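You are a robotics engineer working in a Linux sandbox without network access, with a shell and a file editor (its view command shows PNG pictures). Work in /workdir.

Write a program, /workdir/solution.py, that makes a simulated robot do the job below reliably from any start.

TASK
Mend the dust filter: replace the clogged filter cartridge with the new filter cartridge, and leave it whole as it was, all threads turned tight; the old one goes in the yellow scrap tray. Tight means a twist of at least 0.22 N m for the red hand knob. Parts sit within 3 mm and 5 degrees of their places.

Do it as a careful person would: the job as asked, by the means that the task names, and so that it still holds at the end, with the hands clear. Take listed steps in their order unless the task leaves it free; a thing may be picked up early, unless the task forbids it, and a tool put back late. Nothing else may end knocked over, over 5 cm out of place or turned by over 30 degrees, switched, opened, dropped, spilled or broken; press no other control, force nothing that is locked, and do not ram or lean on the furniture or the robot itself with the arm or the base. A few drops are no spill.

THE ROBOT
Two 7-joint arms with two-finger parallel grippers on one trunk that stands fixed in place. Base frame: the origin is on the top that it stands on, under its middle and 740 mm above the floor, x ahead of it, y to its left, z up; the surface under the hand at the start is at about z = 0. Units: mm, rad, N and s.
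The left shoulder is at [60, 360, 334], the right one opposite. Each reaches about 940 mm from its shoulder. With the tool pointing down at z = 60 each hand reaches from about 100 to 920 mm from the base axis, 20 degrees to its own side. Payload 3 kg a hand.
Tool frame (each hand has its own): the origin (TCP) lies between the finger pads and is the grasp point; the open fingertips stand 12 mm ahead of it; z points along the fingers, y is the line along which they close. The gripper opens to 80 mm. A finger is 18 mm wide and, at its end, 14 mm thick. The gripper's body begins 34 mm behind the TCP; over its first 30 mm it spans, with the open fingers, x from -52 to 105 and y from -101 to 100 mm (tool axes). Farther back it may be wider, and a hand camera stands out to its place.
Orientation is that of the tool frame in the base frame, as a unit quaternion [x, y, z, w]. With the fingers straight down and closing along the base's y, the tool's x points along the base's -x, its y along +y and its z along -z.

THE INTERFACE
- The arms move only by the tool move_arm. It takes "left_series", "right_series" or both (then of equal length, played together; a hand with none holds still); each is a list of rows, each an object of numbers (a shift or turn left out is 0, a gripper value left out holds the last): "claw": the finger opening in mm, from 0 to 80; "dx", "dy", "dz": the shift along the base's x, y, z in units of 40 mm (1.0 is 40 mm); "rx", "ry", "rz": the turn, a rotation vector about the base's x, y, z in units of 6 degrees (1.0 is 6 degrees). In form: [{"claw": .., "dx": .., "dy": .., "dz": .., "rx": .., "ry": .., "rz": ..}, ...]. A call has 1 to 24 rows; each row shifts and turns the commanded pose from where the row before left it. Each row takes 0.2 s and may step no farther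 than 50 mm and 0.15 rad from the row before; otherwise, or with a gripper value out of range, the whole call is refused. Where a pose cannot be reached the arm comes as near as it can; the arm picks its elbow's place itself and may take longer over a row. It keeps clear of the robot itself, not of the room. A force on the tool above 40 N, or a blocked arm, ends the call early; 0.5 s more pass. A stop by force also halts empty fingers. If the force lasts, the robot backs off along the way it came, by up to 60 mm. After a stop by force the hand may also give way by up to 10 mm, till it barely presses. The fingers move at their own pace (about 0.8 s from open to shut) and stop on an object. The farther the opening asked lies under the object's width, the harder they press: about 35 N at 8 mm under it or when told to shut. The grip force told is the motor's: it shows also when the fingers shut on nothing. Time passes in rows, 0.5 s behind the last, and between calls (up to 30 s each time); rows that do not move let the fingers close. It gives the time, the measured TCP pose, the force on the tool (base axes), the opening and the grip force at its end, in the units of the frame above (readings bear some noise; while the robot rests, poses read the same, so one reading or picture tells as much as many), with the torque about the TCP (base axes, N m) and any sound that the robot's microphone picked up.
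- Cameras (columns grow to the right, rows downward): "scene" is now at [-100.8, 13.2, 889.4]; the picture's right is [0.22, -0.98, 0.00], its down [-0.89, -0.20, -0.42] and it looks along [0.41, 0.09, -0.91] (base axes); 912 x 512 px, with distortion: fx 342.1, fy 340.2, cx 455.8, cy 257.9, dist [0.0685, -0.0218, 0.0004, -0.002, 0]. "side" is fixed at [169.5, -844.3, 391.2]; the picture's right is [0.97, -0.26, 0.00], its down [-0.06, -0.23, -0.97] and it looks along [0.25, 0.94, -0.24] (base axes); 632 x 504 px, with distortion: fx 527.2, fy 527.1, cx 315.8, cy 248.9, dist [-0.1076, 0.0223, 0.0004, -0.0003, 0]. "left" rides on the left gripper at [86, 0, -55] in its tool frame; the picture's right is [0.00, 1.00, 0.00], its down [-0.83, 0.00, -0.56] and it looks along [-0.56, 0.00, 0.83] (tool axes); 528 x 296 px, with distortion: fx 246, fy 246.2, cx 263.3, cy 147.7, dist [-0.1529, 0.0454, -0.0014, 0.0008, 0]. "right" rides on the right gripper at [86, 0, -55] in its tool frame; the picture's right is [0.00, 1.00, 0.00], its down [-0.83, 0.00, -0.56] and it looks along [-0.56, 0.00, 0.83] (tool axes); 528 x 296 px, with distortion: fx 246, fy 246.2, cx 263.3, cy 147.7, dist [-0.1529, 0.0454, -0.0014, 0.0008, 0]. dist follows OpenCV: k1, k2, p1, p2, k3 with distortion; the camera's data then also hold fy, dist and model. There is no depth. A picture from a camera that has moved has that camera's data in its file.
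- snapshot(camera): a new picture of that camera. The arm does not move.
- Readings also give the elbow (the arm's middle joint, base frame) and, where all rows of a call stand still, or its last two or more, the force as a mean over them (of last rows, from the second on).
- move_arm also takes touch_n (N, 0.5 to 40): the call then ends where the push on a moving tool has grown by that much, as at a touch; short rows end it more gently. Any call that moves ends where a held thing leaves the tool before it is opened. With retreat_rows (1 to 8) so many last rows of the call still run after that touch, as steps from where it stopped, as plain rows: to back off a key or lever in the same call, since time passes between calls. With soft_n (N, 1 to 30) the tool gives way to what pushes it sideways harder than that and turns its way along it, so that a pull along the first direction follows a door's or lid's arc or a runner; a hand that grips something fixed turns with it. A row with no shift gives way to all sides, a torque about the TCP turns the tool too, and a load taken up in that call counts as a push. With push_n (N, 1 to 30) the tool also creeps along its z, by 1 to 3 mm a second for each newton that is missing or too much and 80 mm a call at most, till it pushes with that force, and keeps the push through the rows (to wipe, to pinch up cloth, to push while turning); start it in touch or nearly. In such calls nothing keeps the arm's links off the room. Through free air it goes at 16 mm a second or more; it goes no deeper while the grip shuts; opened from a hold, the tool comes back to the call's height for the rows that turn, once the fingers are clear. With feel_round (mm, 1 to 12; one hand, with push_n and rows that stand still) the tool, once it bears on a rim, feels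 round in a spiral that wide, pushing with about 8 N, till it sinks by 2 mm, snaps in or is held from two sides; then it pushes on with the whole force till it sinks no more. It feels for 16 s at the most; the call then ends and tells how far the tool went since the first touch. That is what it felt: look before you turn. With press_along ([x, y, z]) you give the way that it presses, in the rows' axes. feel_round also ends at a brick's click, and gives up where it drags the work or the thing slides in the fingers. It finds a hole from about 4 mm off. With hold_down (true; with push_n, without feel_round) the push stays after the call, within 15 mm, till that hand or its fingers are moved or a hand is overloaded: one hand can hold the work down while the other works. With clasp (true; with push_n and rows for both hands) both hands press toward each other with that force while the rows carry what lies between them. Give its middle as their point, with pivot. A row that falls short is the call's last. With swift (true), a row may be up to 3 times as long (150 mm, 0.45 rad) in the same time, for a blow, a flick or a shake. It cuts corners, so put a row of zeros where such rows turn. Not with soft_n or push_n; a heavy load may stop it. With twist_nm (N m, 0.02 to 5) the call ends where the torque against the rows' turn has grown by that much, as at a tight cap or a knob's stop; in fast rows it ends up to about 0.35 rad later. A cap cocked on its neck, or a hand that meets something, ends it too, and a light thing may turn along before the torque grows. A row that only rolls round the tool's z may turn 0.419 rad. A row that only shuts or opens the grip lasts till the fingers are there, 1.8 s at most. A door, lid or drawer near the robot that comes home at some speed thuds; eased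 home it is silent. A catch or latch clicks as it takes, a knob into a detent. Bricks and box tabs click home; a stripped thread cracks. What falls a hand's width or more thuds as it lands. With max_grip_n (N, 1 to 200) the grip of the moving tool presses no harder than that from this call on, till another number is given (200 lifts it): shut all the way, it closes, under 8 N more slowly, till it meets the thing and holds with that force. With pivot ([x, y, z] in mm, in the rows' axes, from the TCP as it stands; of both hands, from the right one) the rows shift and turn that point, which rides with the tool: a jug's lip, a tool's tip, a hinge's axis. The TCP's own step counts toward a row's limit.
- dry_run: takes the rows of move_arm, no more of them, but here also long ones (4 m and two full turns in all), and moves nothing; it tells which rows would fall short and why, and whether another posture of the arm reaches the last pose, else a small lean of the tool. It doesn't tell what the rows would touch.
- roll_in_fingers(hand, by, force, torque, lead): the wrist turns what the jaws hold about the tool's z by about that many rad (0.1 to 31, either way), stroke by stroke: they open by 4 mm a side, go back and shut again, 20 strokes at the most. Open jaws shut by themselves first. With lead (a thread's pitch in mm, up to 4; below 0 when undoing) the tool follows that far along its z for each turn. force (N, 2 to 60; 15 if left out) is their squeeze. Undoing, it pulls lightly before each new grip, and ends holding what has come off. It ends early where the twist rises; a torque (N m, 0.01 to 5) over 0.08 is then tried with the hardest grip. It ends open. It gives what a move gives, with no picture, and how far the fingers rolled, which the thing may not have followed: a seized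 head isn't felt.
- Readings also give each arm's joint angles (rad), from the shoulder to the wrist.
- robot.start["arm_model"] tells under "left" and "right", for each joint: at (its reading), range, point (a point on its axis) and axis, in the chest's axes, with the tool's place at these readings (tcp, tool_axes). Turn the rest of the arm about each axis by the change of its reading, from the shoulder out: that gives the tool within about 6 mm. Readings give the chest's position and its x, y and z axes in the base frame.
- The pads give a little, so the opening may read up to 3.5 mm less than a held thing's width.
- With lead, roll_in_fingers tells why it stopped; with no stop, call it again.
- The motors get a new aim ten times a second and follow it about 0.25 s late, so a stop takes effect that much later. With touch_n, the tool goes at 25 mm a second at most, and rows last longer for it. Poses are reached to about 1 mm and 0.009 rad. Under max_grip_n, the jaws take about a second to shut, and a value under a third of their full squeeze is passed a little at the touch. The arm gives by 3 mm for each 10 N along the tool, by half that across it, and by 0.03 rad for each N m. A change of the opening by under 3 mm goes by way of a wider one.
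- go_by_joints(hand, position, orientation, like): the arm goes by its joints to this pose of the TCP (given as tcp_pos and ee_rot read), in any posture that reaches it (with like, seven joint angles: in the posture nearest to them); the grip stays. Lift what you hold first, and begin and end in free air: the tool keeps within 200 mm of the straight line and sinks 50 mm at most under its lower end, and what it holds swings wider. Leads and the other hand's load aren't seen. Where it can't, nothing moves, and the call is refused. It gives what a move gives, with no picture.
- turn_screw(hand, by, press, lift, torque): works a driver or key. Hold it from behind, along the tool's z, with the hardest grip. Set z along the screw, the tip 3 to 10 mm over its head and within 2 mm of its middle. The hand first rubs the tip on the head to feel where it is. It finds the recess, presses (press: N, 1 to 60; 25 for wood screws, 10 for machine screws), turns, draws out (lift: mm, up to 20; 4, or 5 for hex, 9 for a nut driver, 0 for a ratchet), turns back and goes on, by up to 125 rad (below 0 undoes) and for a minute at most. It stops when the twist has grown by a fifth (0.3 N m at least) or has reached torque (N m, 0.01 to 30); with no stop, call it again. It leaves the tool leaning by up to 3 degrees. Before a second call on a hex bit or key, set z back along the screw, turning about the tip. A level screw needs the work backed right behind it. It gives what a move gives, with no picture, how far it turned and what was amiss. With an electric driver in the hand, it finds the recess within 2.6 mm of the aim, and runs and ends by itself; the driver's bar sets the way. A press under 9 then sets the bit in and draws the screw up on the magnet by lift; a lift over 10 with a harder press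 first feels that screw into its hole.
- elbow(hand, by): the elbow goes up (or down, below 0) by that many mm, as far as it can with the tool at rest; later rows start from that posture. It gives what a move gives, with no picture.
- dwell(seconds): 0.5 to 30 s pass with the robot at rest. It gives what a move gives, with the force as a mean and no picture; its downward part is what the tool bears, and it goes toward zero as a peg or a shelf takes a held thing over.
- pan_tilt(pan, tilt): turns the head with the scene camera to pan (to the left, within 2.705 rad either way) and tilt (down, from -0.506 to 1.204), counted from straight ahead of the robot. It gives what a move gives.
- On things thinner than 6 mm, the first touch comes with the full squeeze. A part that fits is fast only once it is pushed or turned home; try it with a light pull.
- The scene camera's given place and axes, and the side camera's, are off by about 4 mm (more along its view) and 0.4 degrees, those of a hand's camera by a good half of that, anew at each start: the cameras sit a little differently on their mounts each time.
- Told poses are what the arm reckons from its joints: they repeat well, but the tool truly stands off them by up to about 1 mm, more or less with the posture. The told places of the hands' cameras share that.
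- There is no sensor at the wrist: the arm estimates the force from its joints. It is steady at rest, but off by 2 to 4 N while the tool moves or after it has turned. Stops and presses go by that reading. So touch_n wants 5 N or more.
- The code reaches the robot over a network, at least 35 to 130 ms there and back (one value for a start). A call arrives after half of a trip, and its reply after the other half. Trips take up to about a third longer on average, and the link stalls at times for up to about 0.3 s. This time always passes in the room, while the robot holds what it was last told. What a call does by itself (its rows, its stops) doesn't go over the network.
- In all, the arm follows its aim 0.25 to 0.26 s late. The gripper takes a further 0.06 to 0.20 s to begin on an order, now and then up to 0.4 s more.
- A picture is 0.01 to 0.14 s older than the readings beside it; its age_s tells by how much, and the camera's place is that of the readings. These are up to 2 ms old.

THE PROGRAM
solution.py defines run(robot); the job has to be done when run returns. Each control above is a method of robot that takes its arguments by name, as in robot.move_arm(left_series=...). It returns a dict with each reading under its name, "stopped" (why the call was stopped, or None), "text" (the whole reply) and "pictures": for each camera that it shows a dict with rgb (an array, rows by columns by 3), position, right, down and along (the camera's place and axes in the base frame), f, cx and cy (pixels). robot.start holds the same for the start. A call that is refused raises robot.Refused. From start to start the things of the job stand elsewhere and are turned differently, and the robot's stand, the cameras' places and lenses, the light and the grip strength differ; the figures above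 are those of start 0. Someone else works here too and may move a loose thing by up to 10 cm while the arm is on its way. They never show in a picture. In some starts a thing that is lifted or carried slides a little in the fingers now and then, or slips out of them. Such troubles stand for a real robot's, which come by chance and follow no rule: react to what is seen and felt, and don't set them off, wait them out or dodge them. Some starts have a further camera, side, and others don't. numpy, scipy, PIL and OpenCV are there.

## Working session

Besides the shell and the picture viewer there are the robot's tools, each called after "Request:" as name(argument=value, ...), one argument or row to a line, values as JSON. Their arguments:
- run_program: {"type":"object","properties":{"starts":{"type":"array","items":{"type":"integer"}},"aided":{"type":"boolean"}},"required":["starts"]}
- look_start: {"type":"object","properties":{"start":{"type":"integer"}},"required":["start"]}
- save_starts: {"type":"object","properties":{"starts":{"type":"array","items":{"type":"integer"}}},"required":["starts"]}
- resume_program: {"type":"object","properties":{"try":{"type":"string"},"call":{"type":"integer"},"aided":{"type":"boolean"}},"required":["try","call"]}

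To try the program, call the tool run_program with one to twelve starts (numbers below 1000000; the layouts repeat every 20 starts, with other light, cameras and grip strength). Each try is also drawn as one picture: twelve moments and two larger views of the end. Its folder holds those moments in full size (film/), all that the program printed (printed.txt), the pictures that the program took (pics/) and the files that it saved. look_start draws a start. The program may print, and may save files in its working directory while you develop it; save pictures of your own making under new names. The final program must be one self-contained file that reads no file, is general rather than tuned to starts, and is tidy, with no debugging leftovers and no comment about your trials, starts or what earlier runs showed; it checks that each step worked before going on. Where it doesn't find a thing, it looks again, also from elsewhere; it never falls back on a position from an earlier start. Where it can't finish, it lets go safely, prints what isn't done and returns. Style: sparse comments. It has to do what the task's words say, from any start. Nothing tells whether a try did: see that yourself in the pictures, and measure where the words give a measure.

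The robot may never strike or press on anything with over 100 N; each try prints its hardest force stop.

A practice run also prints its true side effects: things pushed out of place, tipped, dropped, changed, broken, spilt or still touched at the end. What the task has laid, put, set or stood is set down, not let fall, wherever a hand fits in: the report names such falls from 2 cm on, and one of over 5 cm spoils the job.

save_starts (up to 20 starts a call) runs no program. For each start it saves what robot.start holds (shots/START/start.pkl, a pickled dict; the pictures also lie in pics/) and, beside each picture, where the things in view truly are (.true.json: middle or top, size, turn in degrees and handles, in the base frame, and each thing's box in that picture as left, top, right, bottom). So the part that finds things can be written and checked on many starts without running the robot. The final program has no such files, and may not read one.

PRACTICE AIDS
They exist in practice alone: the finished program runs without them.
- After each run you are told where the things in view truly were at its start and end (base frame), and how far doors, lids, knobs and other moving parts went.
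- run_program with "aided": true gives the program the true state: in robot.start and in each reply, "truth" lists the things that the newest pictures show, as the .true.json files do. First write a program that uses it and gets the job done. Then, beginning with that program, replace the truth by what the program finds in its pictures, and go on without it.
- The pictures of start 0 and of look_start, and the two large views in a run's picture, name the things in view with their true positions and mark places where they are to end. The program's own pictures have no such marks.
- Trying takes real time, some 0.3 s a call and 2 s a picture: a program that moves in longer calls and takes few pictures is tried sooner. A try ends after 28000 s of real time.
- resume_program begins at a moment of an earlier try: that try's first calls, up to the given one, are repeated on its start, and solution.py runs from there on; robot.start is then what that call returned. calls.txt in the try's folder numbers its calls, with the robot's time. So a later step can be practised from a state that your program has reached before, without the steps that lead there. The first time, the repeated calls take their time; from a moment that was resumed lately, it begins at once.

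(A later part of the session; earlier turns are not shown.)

```bash
cd /workdir && wc -l src/*.py && cat src/f_job.py
```

```text
  105 src/a_base.py
   82 src/a_things.py
  230 src/b_arm.py
   87 src/c_cam.py
   82 src/d_vision.py
   29 src/dbg.py
  137 src/e_plan.py
  683 src/f_job.py
 1435 total
class Job:
    OUTLOOKS = ((330, 200, 34), (330, 380, 34), (400, 280, 10), (260, 170, 45))  # x, y, lean

    def __init__(self, robot):
        self.robot = robot
        self.hands = (Hand(robot, 'right'), Hand(robot, 'left'))
        self.bench = Bench(self.hands)
        self.knob, self.bowl, self.old, self.new = self.bench.parts
        self.turner, self.stroke_yaw = None, 0.0
        self.in_doubt, self.first_views = [], []

    def steps(self):
        return [('find the filter', self.find_filter),
                ('find the tray and the new cartridge', self.find_the_rest),
                ('take the knob off', self.take_knob_off),
                ('take the bowl off', self.take_bowl_off),
                ('put the clogged cartridge in the tray', self.scrap_old),
                ('stand the knob and the bowl ready', lambda: self.tidy(self.knob, self.bowl)),
                ('fit the new cartridge', lambda: self.fit(self.new)),
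                ('put the bowl back', lambda: self.fit(self.bowl)),
                ('screw the knob on and tighten it', self.put_knob_on),
                ('clear the hands', lambda: self.take_turn(None))]

    # Trying again

    def persist(self, step, tries=12):
        for attempt in range(tries):
            try:
                if attempt:
                    self.back_off()
                    while self.in_doubt:
                        self.search(self.in_doubt[-1])
                        self.in_doubt.pop()
                step()
                self.in_doubt = []
                return
            except (Retry, self.robot.Refused) as trouble:
                print(f'Trying again: {trouble}.')
                note('RETRY', trouble, self.hands[0].time, self.hands[1].time)  # DBG
        raise Failure('it went wrong too often')

    def back_off(self):
        """Stand what is still held on the table, let go and raise the hands."""
        for hand in self.hands:
            hand.aim_here()
            if hand.load:
                hand.play([{}] * 3)
            if hand.load and not hand.lost_load():
                self.put_down(hand, self.parking(hand, hand.pose[4], hand.pose[3]))
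            if hand.pose[2] < TRAVEL_HEIGHT - 5 or hand.gap < 75:
                hand.grip(min(hand.gap + 22, 80), max_grip_n=200)
                hand.go(at_height(hand.aim, max(hand.aim[2], TRAVEL_HEIGHT)), step=20)

    def give_up(self):
        for _ in range(3):
            try:
                self.back_off()
                self.take_turn(None)
                return
            except (Retry, Failure, self.robot.Refused):
                for hand in self.hands:
                    hand.aim_here()
                    if hand.load and not hand.lost_load():
                        hand.move(at_height(hand.aim, 15), touch_n=7)
                        hand.grip(80)

    # Moving about

    def travel(self, hand, goal):
        """Bring the empty hand to the goal, by way of the travel height unless it is close by."""
        bench, change = self.bench, np.abs(goal - hand.pose)
        level = max(goal[2], hand.aim[2])
        line = np.linspace(at_height(hand.aim, level), at_height(goal, level), 8)
        close = change[:2].max() < 45 and change[3] < 100 and change[4] < 2
        if bench.unit is None or close and bench.rate(hand, line, bench.obstacles(hand), least_room=8).min() > 0:
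            if level > hand.aim[2]:
                hand.go(line[0])
        else:
            if hand.pose[2] < TRAVEL_HEIGHT - 5:
                hand.go(at_height(hand.aim, TRAVEL_HEIGHT))
            ways = islice(bench.swings(hand, at_height(goal, max(goal[2], TRAVEL_HEIGHT))), 4)
            if not any(all(hand.swing(*stop) for stop in way) for way in ways):
                hand.barred.append(goal)
                raise Retry(f'there is no clear way for the {hand.name} hand')
        hand.go(at_height(goal, hand.aim[2]), goal, step=35, claw=80)

    def take_turn(self, hand):
        for other in self.hands:
            if other is not hand and np.abs(other.pose - other.rest).max() > 15:
                self.travel(other, other.rest)

    # Looking

    def look_round(self, x, y, lean):
        views = []
        for hand in sorted(self.hands, key=lambda hand: hand.pose[1] * hand.arm.side):
            self.travel(hand, np.array([x, y * hand.arm.side, 400, 0, lean]))
            DBG['tag'] = 'survey'  # DBG
            views.append(hand.look())
        return views

    def sight(self, thing, views, allowed):
        """The likeliest of the thing's allowed places, on the table or on the rod."""
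        unit = self.bench.unit
        twin = {self.old: self.new, self.new: self.old}.get(thing)

        def on_table(points):
            fine = allowed(points) & (apart(points, unit) > 45) & (points[..., 0] > unit[0] - 420)
            fine &= self.bench.before_leaflet(points) > 0.6 * thing.radius
            if twin and twin.place is not None:
                fine &= apart(points, twin.place.centre) > 45
            return fine

        groups = [seeds_by_colour(thing, views, stance, on_table) for stance in thing.stances]
        if isinstance(thing, Part) and allowed(unit) and not (twin and twin.mounted):
            groups.append([thing.upright(unit + (thing.seat + lift) * UP, spin)
                           for lift in (0, 8, 16) for spin in thing.spins])
        return best_of(best_fit(thing, seeds, views) for seeds in groups)

    def search(self, thing):
        """Look over the table for the thing, and have a close look at whatever is like it."""
        wrong = []
        for outlook in self.OUTLOOKS:
            views = self.look_round(*outlook)
            for _ in range(3):
                place, fit = self.sight(thing, views, lambda p: np.all([apart(p, w) > 30 for w in wrong], 0))
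                note('  sighted', thing.name, describe(thing, place, fit))  # DBG
                if fit < 0.12:
                    break
                thing.place = place
                if fit > 0.3 if thing is self.bench.tray else self.inspect(thing):
                    return
                wrong.append(place.centre)
        raise Failure(f'the {thing.name} is not to be seen')

    def inspect(self, part):
        """Look at the part from three sides to learn how it lies. False if it isn't there."""
        rough = part.place
        choices = [(hand, *self.bench.lookouts(hand, rough.centre, part.height / 2 + away, (0, 25, 50)))
                   for away in (80, 150) for hand in self.hands]
        hand, poses, _ = max(choices, key=lambda choice: min(choice[2], 90) + 0.1 * len(choice[1]))
        if not len(poses):
            return False
        self.take_turn(hand)
        views = []
        for pose in poses:
            try:
                self.travel(hand, pose)
            except Retry:
                if len(views) < 2:
                    raise
                break
            DBG['tag'] = 'inspect ' + part.name  # DBG
            views.append(hand.look())
        place, fit = best_of([best_fit(part, seeds_near(part, rough), views),
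                              self.sight(part, views, lambda points: apart(points, rough.centre) < 80)])
        note('  stance', part.name, describe(part, place, fit))  # DBG
        askew, better = best_of(refine(part, place, views, SHIFT + HEIGHT + TILT + SPIN, reach) for reach in (5, 12))
        note('  askew', part.name, describe(part, askew, better))  # DBG
        sunk = max(-3 - part.outline(askew)[:, 2].min(), 0)
        if better > fit + 0.06 + 0.03 * sunk:
            place, fit = askew, better
        if part in (self.old, self.new) and place.axes[2, 2] < 0:
            place = Place(place.centre, place.axes * (1, -1, -1))
        part.place = place
        part.mounted = apart(place.centre, self.bench.unit) < 35 and place.centre[2] > 60
        return fit > 0.28

    def locate(self, part, view):
        """Bring the part's place up to date from a close view."""
        place, fit = best_fit(part, seeds_near(part, part.place), [view])
        note('  locate', part.name, describe(part, place, fit))  # DBG
        doubtful = fit < 0.7 and not part.mounted
        if fit < 0.25 or doubtful and self.sight(part, [view], lambda p: apart(p, place.centre) < 120)[1] > fit + 0.1:
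            raise Retry(f'the {part.name} is not as it was left')
        part.place = pinpoint(part, place, view)
        note('  pinpoint', part.name, describe(part, part.place, fit))  # DBG

    def find_filter(self):
        """Find the filter by its knob, and true up both hands' cameras on that."""
        knob, bench = self.knob, self.bench
        for outlook in self.OUTLOOKS:
            views = self.look_round(*outlook)
            stance = (knob.seat + knob.height / 2, 0, 0)
            place, fit = best_fit(knob, seeds_by_colour(knob, views, stance, lambda points: True), views)
            note('  knob', describe(knob, place, fit))  # DBG
            if fit > 0.2:
                break
        else:
            raise Failure('the filter is not to be seen')
        self.set_unit(place.centre)
        self.find_leaflet(views)
        self.choose_turner()
        hands, sightings = sorted(self.hands, key=lambda hand: hand is self.turner), []
        for hand in hands:
            self.take_turn(hand)
            hand.camera_error = np.zeros(6)
            sightings.append([])
            for i, pose in enumerate(bench.lookouts(hand, knob.along(knob.height), 35, (0, 25))[0]):
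                self.travel(hand, raised(pose, 0 if i else 35))
                DBG['tag'] = 'calib'  # DBG
                view = hand.look()
                seen, fit = best_fit(knob, seeds_near(knob, place), [view])
                note('  calib', describe(knob, seen, fit))  # DBG
                if fit > 0.45:
                    sightings[-1].append((view, view.pixels(pinpoint(knob, seen, view).centre + knob.height / 2 * UP)))
        if len(sightings[-1]) < 3:
            raise Retry('the knob is not where it seemed to be')
        top, errors = calibrate(place.centre + knob.height / 2 * UP, sightings)
        for hand, error in zip(hands, errors):
            hand.camera_error = error
        self.set_unit(top)
        note('  unit', describe(self.bowl, self.bowl.place, 1), np.round(errors, 1).tolist(), self.turner.name, self.stroke_yaw)  # DBG
        self.first_views = views

    def set_unit(self, point):
        self.bench.unit = point * (1, 1, 0)
        for part in (self.knob, self.bowl, self.old):
            part.place, part.mounted = part.upright(self.bench.unit + part.seat * UP), True

    def find_leaflet(self, views):
        """Find the leaflet's foot; if it doesn't show, keep out of all that lies behind the hoses."""
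        leaflet, unit = self.bench.leaflet, self.bench.unit
        seeds = [leaflet.upright(unit + (x, y, 0), spin)
                 for x in range(140, 240, 12) for y in range(-160, 161, 20) for spin in (-5, 0, 5)]
        place, fit = best_fit(leaflet, seeds, views)
        leaflet.place = leaflet.upright(unit + (140, 0, 0))
        if fit > 0.14:
            leaflet.place, self.bench.leaflet_width = place, LEAFLET_WIDTH
        note('  leaflet', np.round(place.centre - unit), round(leaflet.spin), round(fit, 2))  # DBG

    def find_the_rest(self):
        for thing in (self.bench.tray, self.new):
            thing.place, fit = self.sight(thing, self.first_views, lambda points: True)
            note('  first', thing.name, describe(thing, thing.place, fit))  # DBG
            if fit < 0.25 or thing.fallen:
                self.search(thing)

    # Choosing grasps

    def plan(self, part, foot, hands, end_yaw=None):
        """The best hand, grasp and end pose to stand the upright part with its foot there, or None."""
        bench, best = self.bench, (0, None)
        lobes = (part.spin, 36) if part is self.knob else ()
        for hand in hands:
            starts = hand.arm.poses_round(part.along(part.grip), [part.lean], *lobes)
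            ends = hand.arm.poses_round(foot + part.grip * UP, [part.lean])
            if end_yaw is not None:
                ends[:, 3] = end_yaw
            first = bench.rate(hand, starts, bench.obstacles(hand, part, part.mounted), part.opening)
            second = bench.rate(hand, ends, bench.obstacles(hand, part, apart(foot, bench.unit) < 12), part.opening)
            both = np.minimum.outer(first, second)
            score = 2 * both + np.add.outer(first, second) - np.abs(np.subtract.outer(starts[:, 3], ends[:, 3])) / 900
            score = np.where(both > 0, np.maximum(score, 0.01), -1)
            i, j = np.unravel_index(score.argmax(), score.shape)
            if score[i, j] > best[0]:
                best = score[i, j], (hand, starts[i], ends[j])
        note('  plan', part.name, round(best[0], 2), best[1] and (best[1][0].name, np.round(best[1][1]).tolist(), np.round(best[1][2]).tolist()))  # DBG
        return best[1]

    def loose_grasp(self, part):
        """The grasp that takes the part however it lies, and rights it best; or None."""
        grasps = []
        leans = [part.lean] if part.mounted and part in (self.old, self.new) else LEANS
        for hold, hand in product(part.holds, self.hands):
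            axis = hold.way * part.place.axes[:, 2]
            slant, point = slant_of(axis), part.along(hold.level)
            sideways = 9 < slant < 165
            point[2] = max(point[2], 17) + 4 * (sideways and part is not self.knob)
            line, period = (bearing(axis), 180) if sideways else (part.spin, 36 if part is self.knob else 18)
            poses = hand.arm.poses_round(point, leans, line, 18)
            poses[:, :3] += hold.side * heading(poses[:, 3] + 90)
            toward = heading(poses[:, 3]) @ axis > 0 if sideways else poses[:, 4] > 10
            upright = poses[:, 4] + (slant > 9) * np.where(toward, -slant, slant)
            ends = np.clip(upright + hold.rest, hold.leans[0], hold.leans[1] + 17 * (slant > 135))
            tilt, askew = np.abs(upright + hold.rest - ends), np.abs(wrap(poses[:, 3] - line, period))
            fits = (np.abs(upright) <= hold.widest) & (tilt < 16) & (askew < (1 if part is self.bowl else 20))
            if part is self.knob:
                fits[:], ends = True, np.where(askew < 20, ends, np.clip(poses[:, 4], *hold.leans))
            if not fits.any():
                continue
            score = np.full(len(poses), -1.0)
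            obstacles = self.bench.obstacles(hand, part, part.mounted)
            score[fits] = np.min([self.bench.rate(hand, drawn_back(poses[fits], back), obstacles, part.opening, -2)
                                  for back in {0, RUN_IN * bool(hold.side)}], 0)
            worth = np.minimum(score, 0.9) - np.maximum(np.abs(upright + hold.rest - ends) - 8, 0) / 25 - askew / 60
< truncated lines 297-382 >
... the way to the {part.name}')
        hand.grip(0, max_grip_n=200)
        part.fitted = False
        if abs(hand.gap - (0 if by_rim else part.width)) > (22 if part.fallen else 5):
            if part.fallen:
                hand.barred.append(pose)
            raise Retry(f'the fingers missed the {part.name}')

    def carry(self, hand, end):
        """Lift the load and bring it over the end pose."""
        way = self.bench.route(hand, hand.aim, end)
        if way is None:
            hand.barred.append(end)
            raise Retry(f'there is no clear way for the {hand.load.name}')
        hand.go(way[0], step=18)
        hand.load.mounted = False
        inject(self, hand, way)  # DBG
        hand.go(*way[1:])

    def release(self, hand, floor):
        part = hand.load
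        part.place = seen = hand.from_tool(hand.held_at)
        lying = slant_of(np.abs(seen.axes[:, 2])) > 35 or part is self.knob and seen.axes[2, 2] < 0
        if not lying:
            part.place = part.upright(np.r_[seen.centre[:2], floor], bearing(seen.axes[:, 0]))
        hand.grip(part.opening)
        clear = drawn_back(hand.aim, RUN_IN * lying)
        hand.go(*[clear] * lying, raised(clear, 45), step=20)

    def put_down(self, hand, end, floor=0.0):
        part = hand.load
        self.carry(hand, end)
        if hand.aim[2] > end[2] + 46:
            hand.go(raised(end, 45), step=20)
        hand.feel(at_height(end, max(end[2] - 20, hand.lowest(end[4]))), 8, 23)
        note('  down', part.name, round(hand.pose[2] - end[2], 1))  # DBG
        if hand.pose[2] > end[2] + 22:
            raise Retry(f'something is under the {part.name}')
        self.release(hand, floor)

    def set_aside(self, part):
        """Stand the part on a free spot of the table."""
        fallen, self.in_doubt = part.fallen, [part]
        if self.loose_grasp(part) is None:
            for hand in self.hands:
                hand.barred.clear()
            if not part.mounted and (fallen or part is self.knob):
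                self.drag(part)
            raise Retry(f'no hand could take the {part.name} where it was')
        hand, pose, hold, lean, _ = self.approach(part, lambda: self.loose_grasp(part))
        note('  loose', part.name, round(_, 2), hand.name, np.round(pose).tolist(), hold.level, round(lean))  # DBG
        self.grasp(part, hand, pose, bool(hold.side))
        hand.take(part)
        self.put_down(hand, self.parking(hand, lean, pose[3], bool(hold.side)))
        if fallen and (not self.inspect(part) or part.fallen):
            raise Retry(f'the {part.name} does not stand upright yet')

    def tidy(self, *parts):
        """Put dropped parts where they can be taken later."""
        for part in parts:
            if part.fallen or self.near_unit(part):
                self.set_aside(part)

    def near_unit(self, part):
        return apart(part.place.centre, self.bench.unit) < 105

    def drag(self, part):
        """Press on the part with shut fingers and draw it to where it can be taken."""
        bench, best, (centre, axes) = self.bench, (-np.inf, None), part.place
        top = np.r_[centre[:2], part.outline(part.place)[:, 2].max() + 12]
        turns = range(0, 360, 30) if part is self.knob else (-32, 0, 32, 148, 180, 212)  # or it rolls
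        for shift in 45 * heading(bearing(axes[:, 2]) + np.array(turns)):
            moved = part.spheres() + np.multiply.outer((0, 0.5, 1, 2), np.r_[shift, 0])[:, None]
            room = np.minimum(bench.clearance(moved, bench.obstacles(self.turner, part), table=False), 40)
            if room[1:3].min() < min(room[0], 0) - 3:
                continue
            grasp = self.prospect(part, Place(centre + shift, axes))
            worth = room.mean() / 40 + (2 + grasp.worth / 2 if grasp else 0)
            for hand in self.hands:
                poses = hand.arm.poses_round(top, (-16, 0, 20, 40), step=18)
                score = np.minimum(*(bench.rate(hand, poses + np.r_[share * shift, 0, 0], bench.obstacles(hand, part), 0)
                                     for share in (0, 1)))
                score /= 1 + np.abs(poses[:, 4]) / 40
                if score.max() > 0 and worth + min(score.max(), 0.3) > best[0]:
                    best = worth + min(score.max(), 0.3), (hand, poses[score.argmax()], np.r_[shift, 0, 0])
        if best[1] is None:
            raise Failure(f'no hand gets at the {part.name}')
        hand, pose, shift = best[1]
        note('  drag', part.name, hand.name, round(best[0], 2), np.round(pose), np.round(shift))  # DBG
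        self.take_turn(hand)
        self.travel(hand, raised(pose, 70))
        hand.grip(0, max_grip_n=200)
        hand.feel(raised(pose, -14), 7, 20)
        hand.move(hand.aim + shift, step=6, push_n=7, press_along=[0, 0, -1])
        hand.aim_here()
        hand.go(raised(hand.aim, 70), step=20)

    def fetch(self, part, foot, hands, end_yaw=None):
        """Take the part up so that it can be stood with its foot there; returns the hand and the end pose."""
        def plan():
            return self.plan(part, foot, hands, end_yaw)

        if part.fallen or not (part.mounted or plan()):
            self.set_aside(part)
        if not plan():
            loose = [p for p in self.bench.parts if not (p is part or p.mounted or self.bench.in_tray(p.place.centre))]
            self.set_aside(min(loose, key=lambda p: apart(p.place.centre, self.bench.unit), default=part))
        hand, pose, end = self.approach(part, plan)
        self.grasp(part, hand, pose)
        hand.take(part)
        return hand, end

    def see_load(self, hand):
        """Where in the tool's axes the camera finds the load's centre, or None."""
        part = hand.load
        DBG['tag'] = 'held ' + part.name  # DBG
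        place, fit = refine(part.mark if part is self.bowl else part, hand.from_tool(hand.held_at),
                            [hand.look()], SHIFT + HEIGHT, 2.0)
        note('  load', part.name, describe(part, place, fit), np.round(hand.to_tool(place).centre - hand.held_at.centre, 1))  # DBG
        return hand.to_tool(place).centre if fit > 0.25 else None

    def has_slid(self, hand, first):
        now = self.see_load(hand)
        if first is None or now is None:
            return True
        ray = unit_vector(first + (hand.load.grip - hand.load.height / 2) * UP @ hand.axes - Hand.CAMERA)
        return abs((now - first) @ ray) > 5 or np.linalg.norm(np.cross(now - first, ray)) > 2

    def thread_on(self, part, rest, end_yaw=None):
        """Fetch the part and lower it over the rod till its foot rests at that height; returns the hand."""
        hands = self.hands if part is self.new else [self.turner]
        hand, end = self.fetch(part, self.bench.unit + rest * UP, hands, end_yaw)
        first = self.see_load(hand)
        self.carry(hand, end)
        if self.has_slid(hand, first):
            raise Retry(f'the {part.name} slid in the fingers')
        hand.settle(at_height(end, hand.aim[2]))
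        aim = at_height(hand.aim, end[2] - (5 if part is self.knob else 15))
        aim = spoil(self, part, aim)  # DBG
        hand.feel(aim, 10, end[2] + 2 - aim[2])
        note('  seat', part.name, round(hand.pose[2] - end[2], 1))  # DBG
        if hand.pose[2] > end[2] + 3 and not self.has_slid(hand, first):
            hand.play([{}] * 2, push_n=10, feel_round=5, press_along=[0, 0, -1])
            hand.aim_here()
            hand.feel(at_height(hand.aim, end[2] - 5), 10, 7)
            note('  felt round', part.name, np.round(hand.pose - end, 1))  # DBG
        if hand.pose[2] > end[2] + 3:
            raise Retry(f'the {part.name} did not go home')
        return hand

    def take_bowl_off(self):
        if self.bowl.mounted:
            self.set_aside(self.bowl)

    def scrap_old(self):
        old, bench = self.old, self.bench
        if bench.in_tray(old.place.centre, -20) and self.loose_grasp(old) is None:
            return
        hand, end = self.fetch(old, bench.tray.along(TRAY_FLOOR), self.hands)
        self.in_doubt.append(bench.tray)
        self.put_down(hand, end, TRAY_FLOOR)
        DBG['tag'] = 'released ' + old.name  # DBG
        view = hand.look()
        self.locate(old, view)
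        bench.tray.place, fit = refine(bench.tray, bench.tray.place, [view], SHIFT + SPIN)
        note('  tray', describe(bench.tray, bench.tray.place, fit))  # DBG
        if fit < 0.3 or not bench.in_tray(old.place.centre, -25):
            raise Retry('the clogged cartridge is not in the tray')

    def fit(self, part):
        hand = self.thread_on(part, part.seat)
        self.release(hand, part.seat)
        part.place, part.mounted = part.upright(self.bench.unit + part.seat * UP), True
        DBG['tag'] = 'released ' + part.name  # DBG
        seen, fit = refine(part.mark or part, part.place, [hand.look()], SHIFT, 2.0)
        note('  seated', part.name, describe(part, seen, fit))  # DBG
        if fit < 0.25 or apart(seen.centre, part.place.centre) > 4.5:
            raise Retry(f'the {part.name} does not sit as it should')
        part.fitted = True

    # The knob

    def choose_turner(self):
        """The hand, and its yaw, with the widest room for a half turn over the knob."""
        best = 0
        for hand in self.hands:
            poses = hand.arm.poses_round(self.knob.along(self.knob.grip), [0])
            good = poses[self.bench.rate(hand, poses, self.bench.obstacles(hand, None, True)) > 0.3, 3]
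            if len(good) and np.ptp(good) > max(best + 30, 215):
                best, self.turner, self.stroke_yaw = np.ptp(good), hand, (good.min() + good.max()) / 2 - 90
        if self.turner is None:
            raise Failure('no hand can turn the knob')

    def see_knob(self):
        """Measure the knob on the rod; returns how far it is above its seat."""
        knob = self.knob
        seeds = [knob.upright(self.bench.unit + (knob.seat + lift) * UP, spin)
                 for lift in range(0, 13, 3) for spin in knob.spins]
        DBG['tag'] = 'stroke knob'  # DBG
        place, fit = best_fit(knob, seeds, [self.turner.look()], HEIGHT + SPIN)
        note('  knob', describe(knob, place, fit))  # DBG
        if fit < 0.35:
            raise Retry('the knob is not on the rod')
        knob.place = place
        return knob.along(0)[2] - knob.seat

    def knob_grip(self, yaw, askew=0):
        """The pose near this yaw that takes the knob on the rod by two lobes, or that much askew."""
        return np.r_[self.knob.along(self.knob.grip), yaw + wrap(self.knob.spin + askew - yaw, 36), 0]

    def reach_knob(self, yaw):
        knob, hand = self.knob, self.turner
        self.in_doubt = [knob]
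        self.take_turn(hand)
        self.travel(hand, np.r_[self.bench.unit + 207 * UP, yaw, 0])
        self.see_knob()
        self.grasp(knob, hand, self.knob_grip(yaw))

    def take_knob_off(self):
        knob, hand = self.knob, self.turner
        if not knob.mounted:
            return
        if knob.fallen:
            return self.set_aside(knob)
        self.reach_knob(self.stroke_yaw)
        for _ in range(24):
            top, before = hand.aim + (0, 0, PITCH / 2, 180, 0), hand.pose[2]
            if not hand.move(top, raised(top, 4)) or hand.gap < 10:
                raise Retry('the knob was lost while undoing it')
            if hand.pose[2] > before + 3:
                knob.place = knob.upright(hand.pose[:3] - knob.grip * UP, hand.pose[3])
                hand.take(knob)
                return self.put_down(hand, self.parking(hand, 0, hand.pose[3] - 90))
            back = top - (0, 0, 0, 180, 0)
            if not hand.play(hand.rows(top) + [{'claw': float(knob.opening)}] + hand.rows(back) + [{'claw': 0.0}]):
                raise Retry('the fingers caught on the knob')
        raise Failure('the knob does not come off')

    def put_knob_on(self):
        knob, hand, yaw = self.knob, self.turner, self.stroke_yaw + 180
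        if not knob.mounted and self.near_unit(knob) and self.loose_grasp(knob) is None:
            self.take_bowl_off()
        if not self.bowl.fitted:
            self.take_knob_off()
            self.tidy(knob)
            self.fit(self.bowl)
        if knob.mounted and not knob.fallen:
            self.reach_knob(yaw)
        else:
            self.thread_on(knob, THREAD_TOP, yaw)
            knob.place, knob.mounted = knob.upright(self.bench.unit + THREAD_TOP * UP), True
        hand.grip(knob.opening)
        heights = [self.see_knob()]
        while len(heights) < 7 or heights[-7] - heights[-1] > 1.2 or heights[-1] < 2.5 and len(heights) < 30:
            lag = self.turn_knob_down(yaw)
            heights.append(self.see_knob())
            lag = wrap(knob.spin - lag, 72)
            note('  stroke', len(heights) - 1, round(heights[-1], 1), 'lag', round(lag))  # DBG
            if abs(lag) > 12 and heights[-1] < 2.5 and self.tighten(yaw):
                return
        self.bowl.fitted = False
        raise Retry('the knob did not run down its thread')

    def turn_knob_down(self, yaw):
        """Half a turn in a grip that slips at the seat; returns the spin that the knob has if it followed."""
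        knob, hand = self.knob, self.turner
        pose = self.knob_grip(yaw)
        hand.go(pose)
        hand.grip(0, max_grip_n=12)
        before = hand.pose[3]
        hand.move(pose - (0, 0, 1.4, 180, 0), touch_n=18)
        spin = knob.spin + hand.pose[3] - before
        hand.grip(knob.opening)
        hand.go(raised(pose, -PITCH / 2))
        return spin

    def tighten(self, yaw):
        """Turn the seated knob on in the firmest grip. True if it then bore well over the twist asked for."""
        knob, hand = self.knob, self.turner
        pose = self.knob_grip(yaw - 10, 18)
        hand.go(pose + (0, 0, 0, 8, 0), pose)
        idle = hand.twist
        hand.grip(0, max_grip_n=200)
        for _ in range(12):
            if not hand.move(hand.aim - (0, 0, 0, 2, 0), still=2) or hand.twist - idle > 2.2 * TIGHT:
                break
        held = hand.twist
        hand.grip(knob.opening)
        twist = held - max(hand.twist, idle)
        note('  tighten', held, idle, hand.twist)  # DBG
        hand.go(self.knob_grip(yaw))
        if self.see_knob() > 2.5 or twist < 1.6 * TIGHT:
            return False
        print(f'The knob is tight: it bore {twist:.2f} N m.')
        return True


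def run(robot):
    job = Job(robot)
    steps = job.steps()
    for index, (name, step) in enumerate(steps):
        note('STEP', name, max(hand.time for hand in job.hands))  # DBG
        try:
            job.persist(step)
        except Failure as trouble:
            job.give_up()
            print(f'Stopped: {trouble}. Not done: ' + '; '.join(name for name, _ in steps[index:]) + '.')
            return
        except Exception:  # DBG
            print(traceback.format_exc()); return  # DBG
    print('The filter is mended.')
    print(max(hand.time for hand in job.hands))  # DBG
```

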